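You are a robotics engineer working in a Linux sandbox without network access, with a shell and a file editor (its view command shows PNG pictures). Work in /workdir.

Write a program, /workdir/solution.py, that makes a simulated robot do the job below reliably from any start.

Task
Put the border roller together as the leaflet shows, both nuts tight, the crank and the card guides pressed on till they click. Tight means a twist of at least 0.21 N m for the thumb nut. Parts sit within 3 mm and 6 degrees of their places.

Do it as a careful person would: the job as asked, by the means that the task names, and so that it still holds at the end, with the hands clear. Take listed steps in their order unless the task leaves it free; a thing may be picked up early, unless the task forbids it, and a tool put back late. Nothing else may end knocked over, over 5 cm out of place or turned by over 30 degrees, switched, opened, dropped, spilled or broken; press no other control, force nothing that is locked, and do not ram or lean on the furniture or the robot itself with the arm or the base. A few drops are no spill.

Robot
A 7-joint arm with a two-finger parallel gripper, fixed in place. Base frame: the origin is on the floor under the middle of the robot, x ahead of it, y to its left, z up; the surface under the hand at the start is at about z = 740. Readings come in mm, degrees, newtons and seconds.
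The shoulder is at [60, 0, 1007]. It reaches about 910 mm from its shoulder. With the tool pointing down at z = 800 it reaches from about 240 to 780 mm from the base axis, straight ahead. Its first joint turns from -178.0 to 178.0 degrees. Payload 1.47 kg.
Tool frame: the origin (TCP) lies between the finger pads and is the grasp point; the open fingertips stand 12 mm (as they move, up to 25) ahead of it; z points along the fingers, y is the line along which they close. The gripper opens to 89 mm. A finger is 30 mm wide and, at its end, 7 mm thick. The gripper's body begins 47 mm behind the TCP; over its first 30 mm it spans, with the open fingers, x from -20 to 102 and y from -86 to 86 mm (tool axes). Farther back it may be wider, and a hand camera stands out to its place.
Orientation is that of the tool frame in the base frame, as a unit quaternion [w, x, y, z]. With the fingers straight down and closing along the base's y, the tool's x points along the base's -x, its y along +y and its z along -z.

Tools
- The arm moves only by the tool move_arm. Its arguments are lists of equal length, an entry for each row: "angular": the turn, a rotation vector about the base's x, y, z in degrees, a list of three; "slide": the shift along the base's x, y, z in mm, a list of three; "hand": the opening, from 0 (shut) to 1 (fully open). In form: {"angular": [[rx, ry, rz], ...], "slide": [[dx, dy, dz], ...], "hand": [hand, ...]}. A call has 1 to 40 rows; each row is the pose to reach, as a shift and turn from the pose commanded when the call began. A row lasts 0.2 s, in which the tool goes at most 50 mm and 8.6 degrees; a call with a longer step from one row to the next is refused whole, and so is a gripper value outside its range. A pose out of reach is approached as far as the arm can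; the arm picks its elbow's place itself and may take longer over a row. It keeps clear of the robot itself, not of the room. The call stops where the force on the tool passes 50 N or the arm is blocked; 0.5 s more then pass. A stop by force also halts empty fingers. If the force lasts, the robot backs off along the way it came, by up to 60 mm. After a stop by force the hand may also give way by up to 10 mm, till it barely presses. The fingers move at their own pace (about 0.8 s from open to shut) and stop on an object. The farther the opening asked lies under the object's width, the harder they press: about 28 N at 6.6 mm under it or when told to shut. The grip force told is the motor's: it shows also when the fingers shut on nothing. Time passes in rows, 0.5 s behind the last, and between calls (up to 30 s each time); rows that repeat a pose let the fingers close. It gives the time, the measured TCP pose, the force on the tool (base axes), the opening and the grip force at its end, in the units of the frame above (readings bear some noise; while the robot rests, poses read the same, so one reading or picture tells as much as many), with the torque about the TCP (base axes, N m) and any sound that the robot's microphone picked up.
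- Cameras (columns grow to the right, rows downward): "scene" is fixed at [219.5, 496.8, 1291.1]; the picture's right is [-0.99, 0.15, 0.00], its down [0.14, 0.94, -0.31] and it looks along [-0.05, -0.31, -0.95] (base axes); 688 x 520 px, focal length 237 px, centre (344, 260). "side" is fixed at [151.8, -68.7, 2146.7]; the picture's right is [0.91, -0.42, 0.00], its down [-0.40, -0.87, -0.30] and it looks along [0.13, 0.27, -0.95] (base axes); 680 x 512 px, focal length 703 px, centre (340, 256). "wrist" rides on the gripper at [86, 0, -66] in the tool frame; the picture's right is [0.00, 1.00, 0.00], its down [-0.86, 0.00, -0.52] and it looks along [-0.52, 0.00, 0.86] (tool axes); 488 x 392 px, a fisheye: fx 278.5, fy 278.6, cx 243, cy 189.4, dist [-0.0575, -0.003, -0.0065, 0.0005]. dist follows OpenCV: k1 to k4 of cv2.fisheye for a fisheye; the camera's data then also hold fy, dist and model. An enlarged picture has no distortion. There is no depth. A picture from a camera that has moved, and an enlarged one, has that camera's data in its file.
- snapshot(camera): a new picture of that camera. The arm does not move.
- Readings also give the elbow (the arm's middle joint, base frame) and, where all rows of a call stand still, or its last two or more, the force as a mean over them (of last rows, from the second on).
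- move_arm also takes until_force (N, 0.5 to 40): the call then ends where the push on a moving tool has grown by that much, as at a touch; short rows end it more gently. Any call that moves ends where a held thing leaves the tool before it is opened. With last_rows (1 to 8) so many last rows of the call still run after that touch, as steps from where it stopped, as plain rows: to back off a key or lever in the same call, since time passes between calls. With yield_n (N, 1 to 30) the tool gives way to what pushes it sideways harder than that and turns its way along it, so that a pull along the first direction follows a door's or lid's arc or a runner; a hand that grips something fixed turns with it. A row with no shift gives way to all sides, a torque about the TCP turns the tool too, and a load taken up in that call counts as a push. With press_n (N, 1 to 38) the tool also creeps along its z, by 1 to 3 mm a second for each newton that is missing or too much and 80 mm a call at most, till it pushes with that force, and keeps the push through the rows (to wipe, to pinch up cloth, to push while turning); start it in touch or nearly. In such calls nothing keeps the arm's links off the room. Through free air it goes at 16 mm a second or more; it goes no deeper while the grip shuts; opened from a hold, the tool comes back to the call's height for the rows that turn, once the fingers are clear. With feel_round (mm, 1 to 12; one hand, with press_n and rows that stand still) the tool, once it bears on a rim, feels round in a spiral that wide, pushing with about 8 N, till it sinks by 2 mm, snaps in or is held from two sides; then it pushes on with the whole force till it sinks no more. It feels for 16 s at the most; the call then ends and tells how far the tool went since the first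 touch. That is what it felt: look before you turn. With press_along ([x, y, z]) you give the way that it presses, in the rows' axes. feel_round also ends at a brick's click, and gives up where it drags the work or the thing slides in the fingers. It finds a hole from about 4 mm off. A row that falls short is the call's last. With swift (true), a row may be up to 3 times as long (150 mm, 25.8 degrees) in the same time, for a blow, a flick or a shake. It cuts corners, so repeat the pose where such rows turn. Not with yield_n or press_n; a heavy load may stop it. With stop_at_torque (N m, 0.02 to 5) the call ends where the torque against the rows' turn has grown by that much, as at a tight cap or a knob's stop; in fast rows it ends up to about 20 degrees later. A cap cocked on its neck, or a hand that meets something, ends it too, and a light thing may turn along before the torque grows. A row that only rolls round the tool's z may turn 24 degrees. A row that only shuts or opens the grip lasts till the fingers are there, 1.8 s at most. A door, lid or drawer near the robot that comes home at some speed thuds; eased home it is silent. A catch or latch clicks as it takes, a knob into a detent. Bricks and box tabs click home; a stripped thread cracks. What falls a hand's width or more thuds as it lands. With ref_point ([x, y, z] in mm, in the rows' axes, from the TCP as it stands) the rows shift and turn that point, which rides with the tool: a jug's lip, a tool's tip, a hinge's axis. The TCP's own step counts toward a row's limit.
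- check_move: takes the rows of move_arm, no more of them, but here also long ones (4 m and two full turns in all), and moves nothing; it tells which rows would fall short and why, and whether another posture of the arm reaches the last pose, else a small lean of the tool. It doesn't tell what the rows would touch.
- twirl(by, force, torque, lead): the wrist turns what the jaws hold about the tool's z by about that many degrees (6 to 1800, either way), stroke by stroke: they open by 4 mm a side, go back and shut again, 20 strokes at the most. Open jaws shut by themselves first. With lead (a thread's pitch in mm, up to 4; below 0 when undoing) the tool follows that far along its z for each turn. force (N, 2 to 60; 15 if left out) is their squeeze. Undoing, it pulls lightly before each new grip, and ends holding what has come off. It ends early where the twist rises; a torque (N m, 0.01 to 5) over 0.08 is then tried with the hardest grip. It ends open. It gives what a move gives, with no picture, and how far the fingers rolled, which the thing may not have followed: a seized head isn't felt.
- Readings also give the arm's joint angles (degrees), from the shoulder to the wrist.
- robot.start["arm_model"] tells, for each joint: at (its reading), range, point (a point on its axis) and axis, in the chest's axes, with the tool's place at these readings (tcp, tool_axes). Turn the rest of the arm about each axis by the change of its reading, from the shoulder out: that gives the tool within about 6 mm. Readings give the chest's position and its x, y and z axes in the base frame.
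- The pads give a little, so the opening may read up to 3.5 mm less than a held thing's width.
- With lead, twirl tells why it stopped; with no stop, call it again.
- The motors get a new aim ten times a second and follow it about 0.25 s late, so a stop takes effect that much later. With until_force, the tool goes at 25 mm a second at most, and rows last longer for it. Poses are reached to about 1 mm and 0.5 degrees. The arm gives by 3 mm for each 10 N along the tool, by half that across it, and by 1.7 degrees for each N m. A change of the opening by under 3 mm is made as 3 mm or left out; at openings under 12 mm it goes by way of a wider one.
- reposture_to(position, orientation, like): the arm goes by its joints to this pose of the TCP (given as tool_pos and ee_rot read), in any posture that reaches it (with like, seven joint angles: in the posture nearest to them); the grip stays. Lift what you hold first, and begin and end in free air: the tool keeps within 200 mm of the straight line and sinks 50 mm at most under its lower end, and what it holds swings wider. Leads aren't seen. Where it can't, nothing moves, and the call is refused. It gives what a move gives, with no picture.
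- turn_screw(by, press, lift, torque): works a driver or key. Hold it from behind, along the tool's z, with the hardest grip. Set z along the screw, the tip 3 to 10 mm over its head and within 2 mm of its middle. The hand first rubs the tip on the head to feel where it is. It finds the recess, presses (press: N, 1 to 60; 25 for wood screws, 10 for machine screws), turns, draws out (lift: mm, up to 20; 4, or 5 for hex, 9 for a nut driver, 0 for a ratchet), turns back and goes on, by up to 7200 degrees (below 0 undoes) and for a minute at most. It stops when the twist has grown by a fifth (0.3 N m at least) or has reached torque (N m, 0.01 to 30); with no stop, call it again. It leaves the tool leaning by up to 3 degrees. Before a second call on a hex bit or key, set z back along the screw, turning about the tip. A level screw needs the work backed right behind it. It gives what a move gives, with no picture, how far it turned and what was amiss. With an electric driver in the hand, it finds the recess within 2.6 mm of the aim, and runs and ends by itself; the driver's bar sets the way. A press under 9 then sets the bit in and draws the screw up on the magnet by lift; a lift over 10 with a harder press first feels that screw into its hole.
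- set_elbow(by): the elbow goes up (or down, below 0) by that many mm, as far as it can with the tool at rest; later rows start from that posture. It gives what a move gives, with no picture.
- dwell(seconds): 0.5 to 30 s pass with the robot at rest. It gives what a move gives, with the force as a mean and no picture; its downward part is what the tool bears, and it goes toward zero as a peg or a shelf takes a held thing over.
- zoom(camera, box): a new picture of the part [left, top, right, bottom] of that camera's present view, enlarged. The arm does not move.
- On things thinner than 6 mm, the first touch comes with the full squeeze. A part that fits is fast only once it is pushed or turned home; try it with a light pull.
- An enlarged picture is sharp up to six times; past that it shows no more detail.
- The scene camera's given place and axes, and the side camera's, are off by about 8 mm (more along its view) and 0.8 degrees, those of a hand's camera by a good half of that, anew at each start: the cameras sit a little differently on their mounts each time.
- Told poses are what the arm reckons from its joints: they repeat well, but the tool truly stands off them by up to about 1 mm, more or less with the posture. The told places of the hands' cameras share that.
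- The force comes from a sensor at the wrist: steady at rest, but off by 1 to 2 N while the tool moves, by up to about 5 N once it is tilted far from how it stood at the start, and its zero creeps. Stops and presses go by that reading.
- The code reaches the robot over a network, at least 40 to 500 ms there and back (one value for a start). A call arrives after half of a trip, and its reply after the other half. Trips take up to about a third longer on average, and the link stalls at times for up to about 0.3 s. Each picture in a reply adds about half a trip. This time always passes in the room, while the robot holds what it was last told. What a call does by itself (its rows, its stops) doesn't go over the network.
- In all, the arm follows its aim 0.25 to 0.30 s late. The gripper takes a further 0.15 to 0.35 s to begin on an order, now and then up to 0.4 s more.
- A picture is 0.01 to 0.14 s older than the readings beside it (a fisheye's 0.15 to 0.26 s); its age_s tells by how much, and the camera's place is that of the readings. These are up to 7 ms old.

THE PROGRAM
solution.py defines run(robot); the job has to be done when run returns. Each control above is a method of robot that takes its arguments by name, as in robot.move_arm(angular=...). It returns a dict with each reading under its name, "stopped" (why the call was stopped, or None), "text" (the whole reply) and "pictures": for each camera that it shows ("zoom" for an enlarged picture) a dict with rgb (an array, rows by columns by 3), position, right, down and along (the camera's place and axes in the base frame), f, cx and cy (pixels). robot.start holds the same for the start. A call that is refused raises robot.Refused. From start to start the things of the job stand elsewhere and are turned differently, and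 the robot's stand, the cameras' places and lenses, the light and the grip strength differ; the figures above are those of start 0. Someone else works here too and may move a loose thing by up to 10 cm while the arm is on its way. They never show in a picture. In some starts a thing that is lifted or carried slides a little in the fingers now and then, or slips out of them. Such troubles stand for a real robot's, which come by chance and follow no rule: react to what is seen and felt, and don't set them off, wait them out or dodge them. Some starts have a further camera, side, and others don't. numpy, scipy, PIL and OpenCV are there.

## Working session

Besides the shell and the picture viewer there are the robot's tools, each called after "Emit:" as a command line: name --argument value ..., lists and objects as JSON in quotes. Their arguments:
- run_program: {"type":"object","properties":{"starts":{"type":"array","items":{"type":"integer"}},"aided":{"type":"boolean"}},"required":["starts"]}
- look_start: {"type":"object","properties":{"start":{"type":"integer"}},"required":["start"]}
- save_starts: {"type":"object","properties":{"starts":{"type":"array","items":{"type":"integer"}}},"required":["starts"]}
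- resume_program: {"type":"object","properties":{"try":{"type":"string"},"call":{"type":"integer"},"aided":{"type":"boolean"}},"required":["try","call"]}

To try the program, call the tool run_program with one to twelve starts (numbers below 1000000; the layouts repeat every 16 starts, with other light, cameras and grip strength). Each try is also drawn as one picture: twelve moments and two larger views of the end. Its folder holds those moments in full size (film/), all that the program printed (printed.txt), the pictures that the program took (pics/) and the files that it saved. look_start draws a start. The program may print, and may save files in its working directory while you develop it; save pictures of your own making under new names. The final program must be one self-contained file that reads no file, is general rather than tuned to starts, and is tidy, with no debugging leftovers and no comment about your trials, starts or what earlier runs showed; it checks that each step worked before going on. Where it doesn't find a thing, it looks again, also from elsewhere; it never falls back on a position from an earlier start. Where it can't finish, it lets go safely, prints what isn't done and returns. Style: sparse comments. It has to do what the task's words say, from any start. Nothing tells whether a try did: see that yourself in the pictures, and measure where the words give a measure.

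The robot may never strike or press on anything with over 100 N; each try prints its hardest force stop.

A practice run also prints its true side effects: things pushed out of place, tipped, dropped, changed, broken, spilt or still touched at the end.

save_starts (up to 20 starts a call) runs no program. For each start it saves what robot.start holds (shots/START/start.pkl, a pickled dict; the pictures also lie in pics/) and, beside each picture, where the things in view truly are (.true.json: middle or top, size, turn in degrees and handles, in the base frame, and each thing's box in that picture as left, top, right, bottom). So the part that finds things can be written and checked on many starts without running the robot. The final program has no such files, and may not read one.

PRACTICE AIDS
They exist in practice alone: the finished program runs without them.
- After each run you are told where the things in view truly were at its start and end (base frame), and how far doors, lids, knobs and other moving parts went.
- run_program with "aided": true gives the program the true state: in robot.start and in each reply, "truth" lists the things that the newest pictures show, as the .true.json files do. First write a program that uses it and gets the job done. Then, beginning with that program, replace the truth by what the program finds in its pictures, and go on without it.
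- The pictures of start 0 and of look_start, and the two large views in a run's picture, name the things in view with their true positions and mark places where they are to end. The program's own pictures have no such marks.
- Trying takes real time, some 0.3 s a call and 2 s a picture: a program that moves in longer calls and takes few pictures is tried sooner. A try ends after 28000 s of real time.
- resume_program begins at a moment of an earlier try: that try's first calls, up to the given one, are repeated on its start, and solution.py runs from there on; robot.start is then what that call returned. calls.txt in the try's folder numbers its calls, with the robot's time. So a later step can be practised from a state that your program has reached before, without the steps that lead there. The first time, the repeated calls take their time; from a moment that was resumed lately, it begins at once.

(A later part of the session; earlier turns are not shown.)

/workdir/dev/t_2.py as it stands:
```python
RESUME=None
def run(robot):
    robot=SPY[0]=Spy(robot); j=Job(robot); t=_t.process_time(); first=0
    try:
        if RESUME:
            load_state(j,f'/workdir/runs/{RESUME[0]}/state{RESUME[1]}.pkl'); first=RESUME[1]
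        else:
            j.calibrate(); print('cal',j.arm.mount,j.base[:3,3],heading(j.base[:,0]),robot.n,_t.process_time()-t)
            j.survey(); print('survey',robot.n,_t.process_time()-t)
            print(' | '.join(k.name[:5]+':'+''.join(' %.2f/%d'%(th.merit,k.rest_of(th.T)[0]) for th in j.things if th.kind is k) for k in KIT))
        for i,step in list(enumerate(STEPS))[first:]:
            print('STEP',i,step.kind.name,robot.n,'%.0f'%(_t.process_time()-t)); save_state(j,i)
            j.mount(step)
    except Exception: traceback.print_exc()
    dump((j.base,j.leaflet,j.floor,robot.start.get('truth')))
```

```bash
cd /workdir/dev; ls; wc -l p*_*.py dbg.py t_2.py; cat p1_geom.py p2_parts.py
```

```text
H0.pkl
__pycache__
bundle.py
dbg.py
dims.py
lib0.py
mk.sh
mont.py
off.py
old_vis.py
p1_geom.py
p2_parts.py
p3_vis.py
p4_find.py
p5_arm.py
p6_bench.py
p7_hand.py
p8_job.py
t_1.py
t_2.py
t_3.py
t_collect.py
t_grip.py
t_survey.py
  214 p1_geom.py
  168 p2_parts.py
  148 p3_vis.py
  136 p4_find.py
  190 p5_arm.py
  220 p6_bench.py
  290 p7_hand.py
  169 p8_job.py
   44 dbg.py
   15 t_2.py
 1594 total
"""Assembles the border roller.

Every part is a small 3-D model that is matched to the hand camera's pictures: on the table, in the
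fingers and in its place. Lengths are in mm, angles in degrees, poses are 4 x 4 matrices.
"""
from dataclasses import dataclass
from functools import cached_property, lru_cache
from itertools import product

import cv2
import numpy as np
from scipy.optimize import least_squares
from scipy.spatial import ConvexHull
from scipy.spatial.transform import Rotation

X, Y, Z = np.eye(3)


# ---------------------------------------------------------------- poses

def unit(v):
    return v / np.maximum(np.linalg.norm(v, axis=-1, keepdims=True), 1e-12)


def rot(axis, degrees):
    return Rotation.from_rotvec(np.asarray(axis, float) * degrees, degrees=True).as_matrix()


def rotvec(R):
    return Rotation.from_matrix(R).as_rotvec(degrees=True)


def pose(p=(0, 0, 0), R=None):
    T = np.eye(4)
    T[:3, 3] = p
    if R is not None:
        T[:3, :3] = R
    return T


def turn(axis, degrees):
    return pose(R=rot(axis, degrees))


def inv(T):
    return pose(-T[:3, :3].T @ T[:3, 3], T[:3, :3].T)


def apply(T, points):
    return np.asarray(points, float) @ T[:3, :3].T + T[:3, 3]


def step(d):
    """The pose of a small shift (mm) and turn (degrees)."""
    return pose(d[:3], rot(d[3:], 1))


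def offset(A, B):
    """Shift and turn from pose A to pose B, in A's axes."""
    D = inv(A) @ B
    return np.r_[D[:3, 3], rotvec(D[:3, :3])]


def heading(v):
    return float(np.degrees(np.arctan2(v[1], v[0])))


def wrap(a):
    return (a + 180) % 360 - 180


def angle(a, b):
    return float(np.degrees(np.arccos(np.clip(unit(a) @ unit(b), -1, 1))))


def reach(A, B):
    return float(np.linalg.norm(A[:3, 3] - B[:3, 3]))


def apart(A, B):
    return reach(A, B), float(np.linalg.norm(offset(A, B)[3:]))


def shifted(T, by):
    return pose(T[:3, 3] + by, T[:3, :3])


def between(A, B, t):
    return pose(A[:3, 3] + t * (B[:3, 3] - A[:3, 3]), rot(rotvec(B[:3, :3] @ A[:3, :3].T), t) @ A[:3, :3])


def swing(a, b):
    """The least rotation that takes direction a to direction b."""
    axis = np.cross(a, b)
    if np.linalg.norm(axis) < 1e-6:
        axis = np.cross(a, Y if abs(a[1]) < 0.9 else X)
    return rot(unit(axis), angle(a, b))


def about(point, R):
    return pose(point - R @ point, R)


# ---------------------------------------------------------------- shapes

def rect(w, d, z, at=(0, 0), corner=0.0):
    if not corner:
        return np.array([[at[0] + i * w / 2, at[1] + j * d / 2, z] for i, j in ((1, 1), (-1, 1), (-1, -1), (1, -1))])
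    centres = rect(w - 2 * corner, d - 2 * corner, z, at)
    return np.array([c + corner * rot(Z, 90 * k + a)[:, 0] for k, c in enumerate(centres) for a in range(0, 91, 18)])


def ring(r, z, at=(0, 0), n=32):
    a = np.arange(n) * 2 * np.pi / n
    return np.c_[at[0] + r * np.cos(a), at[1] + r * np.sin(a), np.full(n, float(z))]


def box(w, d, z0, z1, at=(0, 0), corner=0.0, bevel=0.0):
    loops = [rect(w, d, z0, at, corner), rect(w, d, z1 - bevel, at, corner)]
    if bevel:
        loops.append(rect(w - 2 * bevel, d - 2 * bevel, z1, at, corner and corner - bevel))
    return np.vstack(loops)


def lathe(profile, at=(0, 0)):
    return np.vstack([ring(r, z, at) for r, z in profile])


def rod(r, z0, z1, at=(0, 0), bevels=(0, 0)):
    lo, hi = bevels
    return lathe([(r - lo, z0)] * bool(lo) + [(r, z0 + lo), (r, z1 - hi)] + [(r - hi, z1)] * bool(hi), at)


def along_x(points):
    return points[:, [2, 0, 1]]


class Shape:
    """Convex solids, and closed lines (with their face's normal) that are drawn on them."""

    def __init__(self, solids, lines=(), creased=False):
        self.solids, self.lines, self.planes, edges, start = list(solids), list(lines), [], [], 0
        for points in solids:
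            hull = ConvexHull(points)
            normals = hull.equations[:, :3]
            self.planes.append(np.unique(hull.equations.round(5), axis=0))
            for i, (corners, neighbours) in enumerate(zip(hull.simplices, hull.neighbors)):
                for k, j in enumerate(neighbours):
                    if j > i and normals[i] @ normals[j] < 0.9999:
                        edges.append((*(np.delete(corners, k) + start), *normals[i], *normals[j], 0))
            start += len(points)
        for points, normal in lines:
            n = len(points)
            edges += [(start + i, start + (i + 1) % n, *normal, *normal, 1) for i in range(n)]
            start += n
        self.vertices = np.vstack(list(solids) + [points for points, _ in lines])
        edges = np.array(edges)
        self.ends, self.left, self.right = edges[:, :2].astype(int), edges[:, 2:5], edges[:, 5:8]
        self.drawn = edges[:, 8] > 0
        self.sharp = (np.einsum('ij,ij->i', self.left, self.right) < 0.5) & creased
        self.balls = [(s.mean(0), np.linalg.norm(s - s.mean(0), axis=1).max()) for s in solids]
        self.low, self.high = self.vertices.min(0), self.vertices.max(0)
        self.middle = (self.low + self.high) / 2
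        self.radius = np.linalg.norm(self.vertices - self.middle, axis=1).max()

    @cached_property
    def skin(self):
        """Points all over the surface, about 3 mm apart (more on large things)."""
        pitch, points = max(3.0, self.radius / 36), []
        for solid in self.solids:
            for corners in solid[ConvexHull(solid).simplices]:
                n = int(np.ptp(corners, axis=0).max() * 1.5 / pitch) + 2
                a, b = np.triu_indices(n)
                points.append(np.c_[a, b - a, n - 1 - b] @ corners / (n - 1))
        points = np.vstack(points)
        return points[np.unique((points / pitch).round(), axis=0, return_index=True)[1]]

    def hides(self, eye, points, slack=0.3):
        """Which points lie behind this shape, seen from the eye (all in its own axes)."""
        hidden, rays = np.zeros(len(points), bool), unit(points - eye)
        for planes, (centre, radius) in zip(self.planes, self.balls):
            near = np.flatnonzero(((centre - eye) ** 2).sum() - (rays @ (centre - eye)) ** 2 < radius ** 2)
            gap = planes[:, :3] @ eye + planes[:, 3] + slack
            rate = (points[near] - eye) @ planes[:, :3].T
            t = -gap / np.where(np.abs(rate) < 1e-9, 1e-9, rate)
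            hidden[near] |= np.where(rate < 0, t, 0).max(1) < np.where(rate >= 0, t, 1).min(1).clip(max=1)
        return hidden

    def touches(self, points, margin):
        points = points[((points > self.low - margin) & (points < self.high + margin)).all(1)]
        for planes, (centre, radius) in zip(self.planes, self.balls):
            near = points[((points - centre) ** 2).sum(1) < (radius + margin) ** 2]
            if ((near @ planes[:, :3].T + planes[:, 3]).max(1) < margin).any():
                return True
        return False

    def outline(self, eye, spacing):
        """Evenly spread places on the edges that show from the eye: (edge, fraction along it)."""
        a, b = self.vertices[self.ends[:, 0]], self.vertices[self.ends[:, 1]]
        view = unit(eye - a)
        left, right = np.einsum('ij,ij->i', view, self.left), np.einsum('ij,ij->i', view, self.right)
        inner = (np.minimum(left, right) > 0.12) & (self.drawn | self.sharp)
        edges = np.flatnonzero((left * right < 0) | inner)
        length = np.linalg.norm(np.cross(b - a, view), axis=1)[edges]
        total = np.cumsum(length)
        s = np.arange(spacing / 2, total[-1], spacing)
        k = np.searchsorted(total, s)
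        return edges[k], 1 - (total[k] - s) / length[k]


def joined(items):
    """One shape from (shape, pose) pairs."""
    return Shape([apply(T, solid) for shape, T in items for solid in shape.solids],
                 [(apply(T, line), T[:3, :3] @ normal) for shape, T in items for line, normal in shape.lines])
# ---------------------------------------------------------------- the kit

SIDES = (-1, 1)
POST_X, POST_Y, POST_TOP = 55.0, 17.0, 105.0
DECK, BLOCK, NOTCH, PAD, BRIDGE, TABLE, SLOT_DEPTH = 18.0, 26.6, 15.6, 8.0, 12.0, 40.0, 7.0
MAT, CRADLE = 6.0, 7.0
LYING = (6, 6, 1.5, 2, 2, 8)


def finger_reach(width):
    """How far the fingertips stand ahead of the TCP."""
    return np.sqrt(55 ** 2 - (width / 2 - 8.9) ** 2) - 29.8


@lru_cache(None)
def hand_shape(width, whole):
    tip, solids = finger_reach(width), []
    for side in SIDES:
        for half, corners in (
                (15, [(0, 0), (7, 0), (7, 17), (0, 17)]),
                (15, [(0, 16), (13, 16), (14, 37), (0, 37)]),
                (18, [(2, 36), (15, 36), (46, 62), (52, 80), (36, 90), (-2, 72)])):
            solids.append(np.array([[x, side * (width / 2 + out), tip - back]
                                    for out, back in corners for x in (-half, half)]))
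    if not whole:
        return Shape(solids + [box(70, 130, -120, -42)])
    solids += [np.vstack([rect(46, 100, -49), rect(58, 106, -85), rect(78, 96, -150)]),
               box(84, 112, -250, -150, corner=38), box(26, 46, -144, -83, (-45, 0)), box(36, 32, -96, -48, (87, 0)),
               np.vstack([rect(24, 14, -75, (84, 0)), rect(24, 14, -132, (38, 0))])]
    return Shape(solids)


def hand(width, whole=True):
    """The gripper at an opening: whole, or only what can hide things from its camera."""
    return hand_shape(round(width), whole)


def grip_pose(point, closing, approach, width, depth, aside=0.0):
    """The tool pose that has `point` at `depth` behind the fingertips and `aside` of the pads' middle."""
    R = np.column_stack([np.cross(closing, approach), closing, approach])
    return pose(np.asarray(point, float) - R @ [aside, 0, finger_reach(width) - depth], R)


def patch(*ranges):
    return np.array(list(product(*(np.linspace(a, b, int((b - a) / 1.5) + 1) for a, b in ranges))))


class Kind:
    """A kind of part.

    rests: the directions that can point up when it lies still, the one that it is taken from first.
    faces: (closing axis, width, points between the two faces) for any grip that only moves it.
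    grips: (point, closing axis, approach, width, depth) for the grips that it is mounted with.
    """

    def __init__(self, name, shape, colour, rests, faces=(), grips=(), mirror=True, spin=None, coloured=None):
        self.name, self.shape, self.colour, self.faces, self.spin = name, shape, colour, faces, spin
        self.coloured = shape if coloured is None else Shape([shape.solids[coloured]])
        self.twins = [np.eye(4), turn(Z, 180)] if mirror else [np.eye(4)]
        normals = -ConvexHull(np.vstack(shape.solids)).equations[:, :3]
        ups = [up if spin is not None else normals[(normals @ up).argmax()] for up in rests]
        self.rests = [swing(up, Z) for up in ups]
        self.grips = [(grip_pose(point, side * closing, approach, width, depth), width)
                      for point, closing, approach, width, depth in grips for side in SIDES]

    def tidy(self, T):
        """The same placing, with a round part spun so that its y axis lies level."""
        if self.spin is None or abs(T[2, :3] @ self.spin) > 0.9:
            return T
        up = T[2, :3] - self.spin * (T[2, :3] @ self.spin)
        wanted = Z if self.spin[0] else X
        return T @ turn(self.spin, np.degrees(np.arctan2(np.cross(wanted, up) @ self.spin, wanted @ up)))

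    def variants(self, T):
        T = self.tidy(T)
        if self.spin is not None and abs(T[2, :3] @ self.spin) > 0.9:
            return [T @ turn(self.spin, a) for a in range(0, 360, 20)]
        return [T @ S for S in self.twins]

    def rest_of(self, T):
        """The nearest rest, the twin of the pose that is nearest to it, and the tilt from it."""
        tilt, rest, k = min((angle((self.tidy(T) @ S)[2, :3], R[2]), i, k)
                            for i, R in enumerate(self.rests) for k, S in enumerate(self.twins))
        return rest, self.tidy(T) @ self.twins[k], tilt

    def lying(self, rest, yaw, place):
        """The pose at rest with the part's middle over a place on a surface."""
        R = rot(Z, yaw) @ self.rests[rest]
        middle = R @ self.shape.middle
        return pose(np.asarray(place) - [middle[0], middle[1], (self.shape.vertices @ R[2]).min()], R)

    def middle(self, T):
        return apply(T, self.shape.middle)

    def bottom(self, T):
        return apply(T, self.shape.vertices)[:, 2].min()

    def miss(self, T, goal):
        """The distance and angle between two poses, symmetry aside."""
        if self.spin is None:
            return min(((reach(T, goal), apart(T @ S, goal)[1]) for S in self.twins), key=lambda m: m[1])
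        return reach(T, goal), min(angle((T @ S)[:3, :3] @ self.spin, goal[:3, :3] @ self.spin) for S in self.twins)


def holes(radius, z, places):
    return [(ring(radius, z, at), Z) for at in places]


def table_kind(name, colour, lines):
    solids = [box(86, 44, TABLE - 5.5, TABLE)] + [box(5, 36, 0, TABLE - 5.5, (i * 36, 0)) for i in SIDES]
    faces = [(Y, 44, patch((-20, 20), (0, 0), (34.5, 40))), (X, 77, patch((0, 0), (-18, 18), (0, 30)))]
    faces += [(Y, 36, patch((i * 36 - 2.5, i * 36 + 2.5), (0, 0), (0, 30))) for i in SIDES]
    return Kind(name, Shape(solids, lines, creased=True), colour, [Z, X, Y, -Z], faces, [((0, 0, TABLE), Y, -Z, 44, 9)])


def roller_kind(name, colour, long):
    solids = [rod(13, -46, 46, bevels=(1, 1)), rod(5, -64, 64, bevels=(0.5, 0.5))] + [rod(3.9, 64, 81, bevels=(0, 1.2))] * long
    return Kind(name, Shape([along_x(s) for s in solids]), colour, [Z], [(Y, 26, patch((-25, 25), (0, 0), (0, 0)))],
                [((0, 0, 0), Y, -Z, 26, 7)], mirror=not long, spin=X, coloured=0)


POSTS = [(0, j * POST_Y) for j in SIDES]
CORNERS = [(i * POST_X, j * POST_Y) for i in SIDES for j in SIDES]
GUIDE_HOLES = [(i * 24, 0) for i in SIDES]

BASE = Kind('base', Shape(
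    [box(140, 176, 0.6, DECK, corner=4.4, bevel=0.5)]
    + [rod(3.9, DECK, POST_TOP if x * y > 0 else 89.4, (x, y), (0, 1.2)) for x, y in CORNERS],
    [(rect(6.2, 37.3, DECK, (i * 36, j * 54)), Z) for i in SIDES for j in SIDES]
    + [(rect(120.4, 5.2, DECK + 0.2, (0, -82.6)), Z)]), 'purple', [Z], mirror=False, coloured=0)
BLOCKS = Kind('bearing block', Shape(
    [box(16, 50, 0, NOTCH)] + [box(16, 19.6, NOTCH, BLOCK, (0, j * 15.2), bevel=1.1) for j in SIDES],
    holes(4.4, BLOCK - 1.1, POSTS)), 'yellow', [Z, X, Y, -Z],
    [(Y, 50, patch((-8, 8), (0, 0), (0, 26))), (X, 16, patch((0, 0), (-25, 25), (0, 26)))],
    [((0, 0, BLOCK), Y, -Z, 50, 8.5)])
PADS = Kind('pressure pad', Shape([box(16, 50, 0, PAD, bevel=1)], holes(4.4, PAD - 1, POSTS)), 'red', [Z, X],
            [(Y, 50, patch((-8, 8), (0, 0), (0, 7))), (X, 16, patch((0, 0), (-25, 25), (0, 7)))],
            [((0, 0, PAD), Y, -Z, 50, 6.5)])
TOP = Kind('top bridge', Shape([box(130, 50, 0, BRIDGE, corner=4.3, bevel=1.1)], holes(4.5, BRIDGE - 1.1, CORNERS)),
           'purple', [Z], [(Y, 50, patch((-25, 25), (0, 0), (0, 11)))], [((0, 0, BRIDGE), Y, -Z, 50, 9.5)])
FEED = table_kind('feed table', 'white', holes(3.2, TABLE, GUIDE_HOLES))
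EXIT = table_kind('exit table', 'teal', [])
PLAIN = roller_kind('plain roller', 'black', False)
DOTTED = roller_kind('dotted roller', 'dotted', True)
NUTS = Kind('thumb nut', Shape([rod(8, 0, 8), rod(15.3, 8, 18, bevels=(1.2, 1.2))], holes(4.8, 18, [(0, 0)])),
            'black', [Z, X, -Z], [(Y, 30, patch((0, 0), (0, 0), (9, 17)))], [((0, 0, 18), Y, -Z, 30, 10)],
            mirror=False, spin=Z)
GUIDES = Kind('card guide', Shape([rod(7, 0, 16, bevels=(0.7, 0.7)), rod(3, -6, 0, bevels=(1, 0))]), 'yellow', [X, -Z],
              [(Y, 14, patch((0, 0), (0, 0), (0.7, 15.3)))], mirror=False, spin=Z)
GUIDES.grips = [(grip_pose((-5.5, 0, 10.5), -Y, rot(Y, -65) @ -X, 14, 0, -15), 14)]
CRANK = Kind('crank', Shape(
    [along_x(s) for s in (rod(9, 0, 16), np.vstack([rod(9, 16, 23), rod(8.9, 16, 23, (40, 0))]),
                          rod(8.9, 23, 55, (40, 0), (0, 2)))], [(along_x(ring(4.3, 0)), -X)]),
    'purple', [Z, -Z], [(Y, 58, patch((10, 32), (20, 20), (0, 0)))],
    [((26, 20, 0), Y, side * Z, 58, 6.5) for side in SIDES], mirror=False, coloured=2)

KIT = {BLOCKS: 4, PADS: 2, TOP: 1, FEED: 1, EXIT: 1, PLAIN: 1, DOTTED: 1, NUTS: 2, GUIDES: 2, CRANK: 1}
LEAFLET = Shape([np.array([[i * 211.3, y, z] for i in SIDES for y, z in ((0, 1), (150, 263), (200, 1))])])


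class Thing:
    def __init__(self, kind, T, merit=0.0):
        self.kind, self.T, self.merit = kind, T, merit
        self.sure, self.felt, self.failures = True, -np.inf, 0

    @property
    def middle(self):
        return self.kind.middle(self.T)
```

```bash
cd /workdir/dev; cat p3_vis.py p4_find.py
```

```text
# ---------------------------------------------------------------- pictures

class View:
    """A picture with its camera. `frame` is the camera's pose: x right, y down, z along."""

    def __init__(self, picture, tool=None, width=0.0):
        self.rgb = np.asarray(picture['rgb'])
        self.f = np.array([picture['f'], picture.get('fy', picture['f'])], float)
        self.c = np.array([picture['cx'], picture['cy']], float)
        self.dist = np.array(picture['dist'], float) if picture.get('model') == 'fisheye' else None
        if self.dist is None:
            self.c -= 0.5
        axes = np.column_stack([picture[k] for k in ('right', 'down', 'along')])
        self.frame = self.told = pose(picture['position'], Rotation.from_matrix(axes).as_matrix())
        self.tool, self.screens = tool, [] if tool is None else [(hand(width, False), tool)]
        self.size = np.array(self.rgb.shape[1::-1])
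        self.tones = cv2.GaussianBlur(np.log(self.rgb.astype(np.float32) + 25), (0, 0), 0.9)

    def mounted(self, mount):
        """The camera's pose, given its place in the tool and the turn of its axes from the told ones."""
        R = self.tool[:3, :3]
        return pose(apply(self.tool, mount[:3]), rot(R @ mount[3:], 1) @ self.told[:3, :3])

    def pixels(self, points):
        """The pixels of points given in the camera's axes."""
        if self.dist is None:
            return points[..., :2] / np.maximum(points[..., 2:], 1e-3) * self.f + self.c
        r = np.maximum(np.hypot(points[..., 0], points[..., 1]), 1e-9)
        t = np.minimum(np.arctan2(r, points[..., 2]), 1.45)
        bent = t * np.polyval([*self.dist[::-1], 1], t * t)
        return points[..., :2] * (bent / r)[..., None] * self.f + self.c

    def project(self, points):
        return self.pixels(apply(inv(self.frame), points))

    def rays(self, pixels):
        q = (np.asarray(pixels, float) - self.c) / self.f
        if self.dist is None:
            return unit(np.concatenate([q, np.ones_like(q[..., :1])], -1)) @ self.frame[:3, :3].T
        bent = np.maximum(np.linalg.norm(q, axis=-1, keepdims=True), 1e-9)
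        t = bent
        for _ in range(8):
            t = np.minimum(bent / np.polyval([*self.dist[::-1], 1], t * t), 1.45)
        return np.concatenate([q / bent * np.sin(t), np.cos(t)], -1) @ self.frame[:3, :3].T

    def onto(self, pixels, height):
        d, eye = self.rays(pixels), self.frame[:3, 3]
        return eye + d * ((height - eye[2]) / np.minimum(d[..., 2:], -1e-3))

    def shows(self, pixels, margin=2):
        return ((pixels >= margin) & (pixels < self.size - 1 - margin)).all(-1)

    def sample(self, image, pixels):
        q = pixels.astype(np.float32)
        return cv2.remap(image, q[..., 0], q[..., 1], cv2.INTER_LINEAR, borderMode=cv2.BORDER_REPLICATE)

    def blocked(self, points, screens, slack=0.3):
        hidden = np.zeros(len(points), bool)
        for shape, T in [*self.screens, *screens]:
            K = inv(T)
            hidden |= shape.hides(apply(K, self.frame[:3, 3]), apply(K, points), slack)
        return hidden


class Edges:
    """A shape's edges in one view, each matched with the likeliest edge in the picture."""

    def __init__(self, view, shape, T, span, screens=()):
        M = inv(view.frame) @ T
        eye = inv(M)[:3, 3]
        self.view, self.scale = view, np.linalg.norm(shape.vertices - eye, axis=1).mean() / view.f[0]
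        edges, t = shape.outline(eye, np.clip(4 * self.scale, 0.7, shape.radius / 8))
        a, b = (shape.vertices[shape.ends[edges, k]] for k in (0, 1))
        points = a + (b - a) * t[:, None]
        px = view.pixels(apply(M, points))
        keep = view.shows(px, 4) & (apply(M, points)[:, 2] > 20)
        own = shape.drawn[edges]
        keep[keep] = ~np.where(own[keep], shape.hides(eye, points[keep] + 1.5 * shape.left[edges[keep]]),
                               shape.hides(eye, points[keep]))
        keep[keep] = ~view.blocked(apply(T, points[keep]), screens)
        self.edges, self.t, self.points, px = edges[keep], t[keep], points[keep], px[keep]
        self.count = len(px)
        if not self.count:
            return
        ahead = unit(view.pixels(apply(M, self.points + 0.1 * unit(b - a)[keep])) - px)
        self.normal = ahead[:, ::-1] * [1, -1]
        n = int(np.clip(span / self.scale, 3, 70)) + 1
        s = np.arange(-n, n + 1)
        line = px[:, None] + s[:, None] * self.normal[:, None]
        profile = sum(view.sample(view.tones, line + k * ahead[:, None]) for k in (-2, 0, 2)) / 3
        change = np.gradient(profile, axis=1)
        grey = change.mean(2, keepdims=True)
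        power = np.sqrt(grey[..., 0] ** 2 + 3 * ((change - grey) ** 2).sum(2))
        peak = (power[:, 1:-1] >= power[:, :-2]) & (power[:, 1:-1] > power[:, 2:])
        merit = peak * np.minimum(power[:, 1:-1], 0.12) ** 0.8 * np.exp(-1.2 * (s[1:-1] / n) ** 2)
        k, rows = merit.argmax(1) + 1, np.arange(len(px))
        before, best, after = power[rows, k - 1], power[rows, k], power[rows, k + 1]
        shift = s[k] + np.clip(0.5 * (before - after) / np.minimum(before - 2 * best + after, -1e-9), -1, 1)
        self.target = px + shift[:, None] * self.normal
        self.trust = np.clip((best - 0.008) / 0.025, 0, 1) * peak[rows, k - 1]

    def errors(self, T, frame=None):
        """How far (mm, across the line of sight) each edge stands off its match."""
        M = inv(self.view.frame if frame is None else frame) @ T
        return ((self.view.pixels(apply(M, self.points)) - self.target) * self.normal).sum(1) * self.scale


def fit(views, shape, T, loose, span=4.0, screens=(), axes=None):
    """Refine a pose on the pictures' edges; returns it with the share of its edges that were found in place.

    `loose` is how far it may be off along and about `axes` (those of the room at its middle if left out).
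    """
    first = pose(apply(T, shape.middle)) if axes is None else axes
    A, K, loose, share = first, inv(first) @ T, np.array(loose, float), 0.0
    for span in np.geomspace(span, 0.6, int(3 * np.log(span / 0.6)) + 2):
        found = [e for e in (Edges(v, shape, A @ K, span, screens) for v in views) if e.count]
        if sum(e.count for e in found) < 15:
            return T, 0.0
        trust = np.concatenate([e.trust for e in found])
        grain = np.concatenate([np.full(e.count, e.scale) for e in found])
        width = np.maximum(0.35 * span, 0.7 * grain)

        def errors(P):
            return np.concatenate([e.errors(P @ K) for e in found])

        r = errors(A)
        J = np.column_stack([(errors(A @ step(d)) - r) * 100 for d in np.eye(6) / 100])
        d, before = np.zeros(6), offset(first, A)
        for _ in range(6):
            w = trust / (1 + ((r + J @ d) / width) ** 2) ** 2 / (6 * width ** 2)
            d = -np.linalg.solve((J.T * w) @ J + np.diag(loose ** -2), (J.T * w) @ r + before / loose ** 2)
        A = A @ step(d)
        share = float(np.mean((np.abs(errors(A)) < np.maximum(0.4, 0.8 * grain)) & (trust > 0.1)))
    return A @ K, share


def calibrate(views, poses, mount, floor=None):
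    """The hand camera's mounting and the base's pose, from views in which the base was fitted one by one."""
    found = [Edges(view, BASE.shape, T, 0.8) for view, T in zip(views, poses)]

    def errors(x):
        T = poses[0] @ step(x[6:])
        edges = [e.errors(T, e.view.mounted(mount + x[:6])) * e.trust for e in found]
        level = [] if floor is None else np.tile([T[2, 3] - floor, 80 * T[2, 0], 80 * T[2, 1]], 200)
        return np.concatenate(edges + [x[:6] / [30, 30, 30, 3, 3, 3], level])

    x = least_squares(errors, np.zeros(12), loss='soft_l1', f_scale=0.3).x
    return mount + x[:6], poses[0] @ step(x[6:]), float(np.median(np.abs(errors(x))))
def disc(radius):
    return cv2.getStructuringElement(cv2.MORPH_ELLIPSE, (2 * radius + 1,) * 2)


def colour_masks(rgb, seen):
    """Sort pixels by colour, against the mat: the darkest grey that is widespread."""
    smooth = cv2.GaussianBlur(rgb, (0, 0), 1.0)
    pixels = smooth[seen][::7] + 1
    pixels = pixels[np.ptp(pixels, axis=1) < 0.3 * pixels.max(1)]
    level, grey = np.log(pixels.mean(1)), np.float32(100)
    for middle in np.arange(3.4, 5.5, 0.04):
        if np.sum(np.abs(level - middle) < 0.15) > 0.2 * len(level):
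            grey = np.median(pixels[np.abs(level - middle - 0.15) < 0.3], axis=0)
            break
    h, s, v = cv2.split(cv2.cvtColor(smooth / grey, cv2.COLOR_RGB2HSV))
    lit = v > 0.22
    dy, dx = np.gradient(np.log(smooth.mean(2) + 25))
    (yy, xy), xx = np.gradient(dy), np.gradient(dx, axis=1)
    spots = np.clip((xx + yy) / 2 - np.hypot((xx - yy) / 2, xy) - 0.002, 0, 0.006) * ((s < 0.3) & (v > 0.4))
    spots = cv2.GaussianBlur(spots, (0, 0), 4)
    masks = {
        'purple': lit & (h > 258) & (h < 322) & (s > 0.22),
        'red': lit & ((h < 15) | (h > 352)) & (s > 0.55),
        'teal': lit & (h > 160) & (h < 210) & (s > 0.3),
        'yellow': lit & (h > 33.5) & (h < 62) & (s > 0.42),
        'wood': lit & (h > 12) & (h < 33.5) & (s > 0.35),
        'white': (s < 0.17) & (v > 1.55),
        'black': (v < 0.58) & ((s < 0.25) | ~lit),
        'mat': (s < 0.17) & (v > 0.55) & (v < 1.38),
        'dotted': spots > max(4e-4, 3 * np.median(spots[seen]))}
    return {name: (mask & seen).astype(np.uint8) for name, mask in masks.items()}


class Chart:
    """A view redrawn on a level plane just over the floor, one pixel to the mm, and sorted by colour."""

    def __init__(self, view, floor, screens=()):
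        self.view, self.floor, self.screens, self.height = view, floor, screens, floor + 10
        self.eye = view.frame[:3, 3]
        middle = view.onto(view.c, self.height)[:2]
        spread = view.onto(np.array(list(product((0, 0.5, 1), repeat=2))) * view.size, self.height)[:, :2]
        self.corner = np.maximum(spread.min(0), middle - 500).round()
        size = ((np.minimum(spread.max(0), middle + 500) - self.corner) // 4 * 4 + 4).astype(int)
        grid = self.place(np.dstack(np.meshgrid(np.arange(size[0]), np.arange(size[1]))))
        pixels, coarse = view.project(grid), grid[2::4, 2::4]
        hidden = view.blocked(coarse.reshape(-1, 3), screens).reshape(coarse.shape[:2]).astype(np.uint8)
        self.seen = view.shows(pixels) & (cv2.dilate(hidden, disc(1)).repeat(4, 0).repeat(4, 1) == 0)
        grain = np.linalg.norm([*middle, self.height] - self.eye) / view.f[0]
        self.rgb = view.sample(cv2.GaussianBlur(view.rgb.astype(np.float32), (0, 0), 0.4 / grain), pixels)
        self.masks = colour_masks(self.rgb, self.seen) if self.seen.any() else {}

    def place(self, cells):
        return np.concatenate([cells + self.corner, np.full((*np.shape(cells)[:-1], 1), self.height)], -1)

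    def cells(self, points):
        d = points - self.eye
        return self.eye[:2] + d[..., :2] * (self.height - self.eye[2]) / np.minimum(d[..., 2:], -1) - self.corner

    def shadow(self, shape, T, corner=(0, 0), size=None):
        """The pixels that a shape covers."""
        mask = np.zeros(self.seen.shape if size is None else (size, size), np.uint8)
        for solid in shape.solids:
            outline = cv2.convexHull(((self.cells(apply(T, solid)) - corner) * 16).astype(np.int32))
            cv2.fillConvexPoly(mask, outline, 1, shift=4)
        return mask

    def holds(self, thing):
        """Whether all of a thing's place is in view."""
        cells = self.cells(apply(thing.T, thing.kind.shape.vertices)).round().astype(int)
        return ((cells >= 0) & (cells < self.seen.shape[::-1])).all() and self.seen[cells[:, 1], cells[:, 0]].all()

    def guesses(self, kind, signed, blob):
        """Poses at rest whose outline suits a blob of colour, best first."""
        x, y, w, h = blob
        centre, half = np.array([x + w // 2, y + h // 2]), int(1.5 * kind.coloured.radius) + 10
        margin = half + 8
        window = np.pad(signed, margin + 1)[y:y + h + 2 * margin, x:x + w + 2 * margin]
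        found, stride = [], 6 if kind.coloured.radius > 40 else 12
        for rest, R in enumerate(kind.rests):
            round_from_above = kind.spin is not None and abs(R[2] @ kind.spin) > 0.9
            for yaw in range(0, 1 if round_from_above else 180 if len(kind.twins) > 1 and not rest else 360, stride):
                T = kind.lying(rest, yaw, [*(centre + self.corner), self.floor])
                T = shifted(T, [*(centre - self.cells(apply(T, kind.coloured.middle))), 0])
                inside = self.shadow(kind.coloured, T, centre - half, 2 * half + 1)
                rim = cv2.dilate(inside, disc(5)) - cv2.dilate(inside, disc(1))
                stencil = (inside / inside.sum() - rim / rim.sum()).astype(np.float32) / 2
                _, score, _, at = cv2.minMaxLoc(cv2.matchTemplate(window, stencil, cv2.TM_CCORR))
                shift = np.add(at, (x, y)) - 9 - centre
                shift = shift * (self.eye[2] - apply(T, kind.coloured.middle)[2]) / (self.eye[2] - self.height)
                found.append((score, rest, yaw, shifted(T, [*shift, 0])))
        best = []
        for guess in sorted(found, key=lambda g: -g[0]):
            if guess[0] > max(0.4, best[0][0] - 0.15 if best else 0) and all(
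                    other[1] != guess[1] or abs(wrap(other[2] - guess[2])) > 40 for other in best):
                best.append(guess)
        return [(score, T) for score, _, _, T in best[:6]]

    def find(self, kind):
        """The things of a kind that lie in view."""
        if not self.masks:
            return []
        sizes = np.sort(kind.coloured.high - kind.coloured.low)
        least, things = 0.35 * sizes[0] * sizes[2], []
        blobs, lifts = [self.masks[kind.colour]], (0, CRADLE) if kind in (PLAIN, DOTTED) else (0,)
        while blobs:
            _, labels, stats, _ = cv2.connectedComponentsWithStats(cv2.morphologyEx(blobs.pop(), cv2.MORPH_OPEN, disc(1)))
            for i in 1 + np.flatnonzero((stats[1:, 4] > least) & (stats[1:, 4] < 60 * least)):
                blob = labels == i
                signed = np.where(blob, 1, np.where(self.seen, -1, -0.2)).astype(np.float32)
                fits = []
                for (score, T), lift in product(self.guesses(kind, signed, stats[i, :4]), lifts):
                    ray = kind.middle(T) - self.eye
                    T, share = fit([self.view], kind.shape, shifted(T, ray * lift / ray[2]), LYING, 5, self.screens)
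                    fits.append(Thing(kind, T, share * score * (0.9 if kind.rest_of(T)[0] else 1)))
                best = max(fits, key=lambda thing: thing.merit, default=None)
                if best and best.merit > 0.25:
                    things.append(best)
                    rest = blob & (cv2.dilate(self.shadow(kind.shape, best.T), disc(3)) == 0)
                    if least < rest.sum() < blob.sum() - least:
                        blobs.append(rest.astype(np.uint8))
        return things

    def find_leaflet(self, origin, toward):
        """The leaflet's pose, from its white foot on the mat."""
        contrast = self.masks['white'].astype(np.float32) - self.masks['mat']
        stencil = np.full((14, 122), -1, np.float32)
        stencil[7:, 8:-8] = 1
        grid = np.dstack([*np.meshgrid(np.arange(-520.0, 520, 4), np.arange(300.0, 900, 4)), np.zeros((150, 260))])
        found = []
        for yaw in np.arange(-50, 51, 1.5) + toward - 90:
            T = pose([*origin[:2], self.floor], rot(Z, yaw))
            match = cv2.matchTemplate(self.view.sample(contrast, self.cells(apply(T, grid))), stencil, cv2.TM_CCORR)
            _, score, _, (i, j) = cv2.minMaxLoc(match)
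            found.append((score / stencil.size, T @ pose(grid[j + 7, i + 61] - 2 * (X + Y))))
        score, T = max(found, key=lambda f: f[0])
        return T if score > 0.45 else None
```

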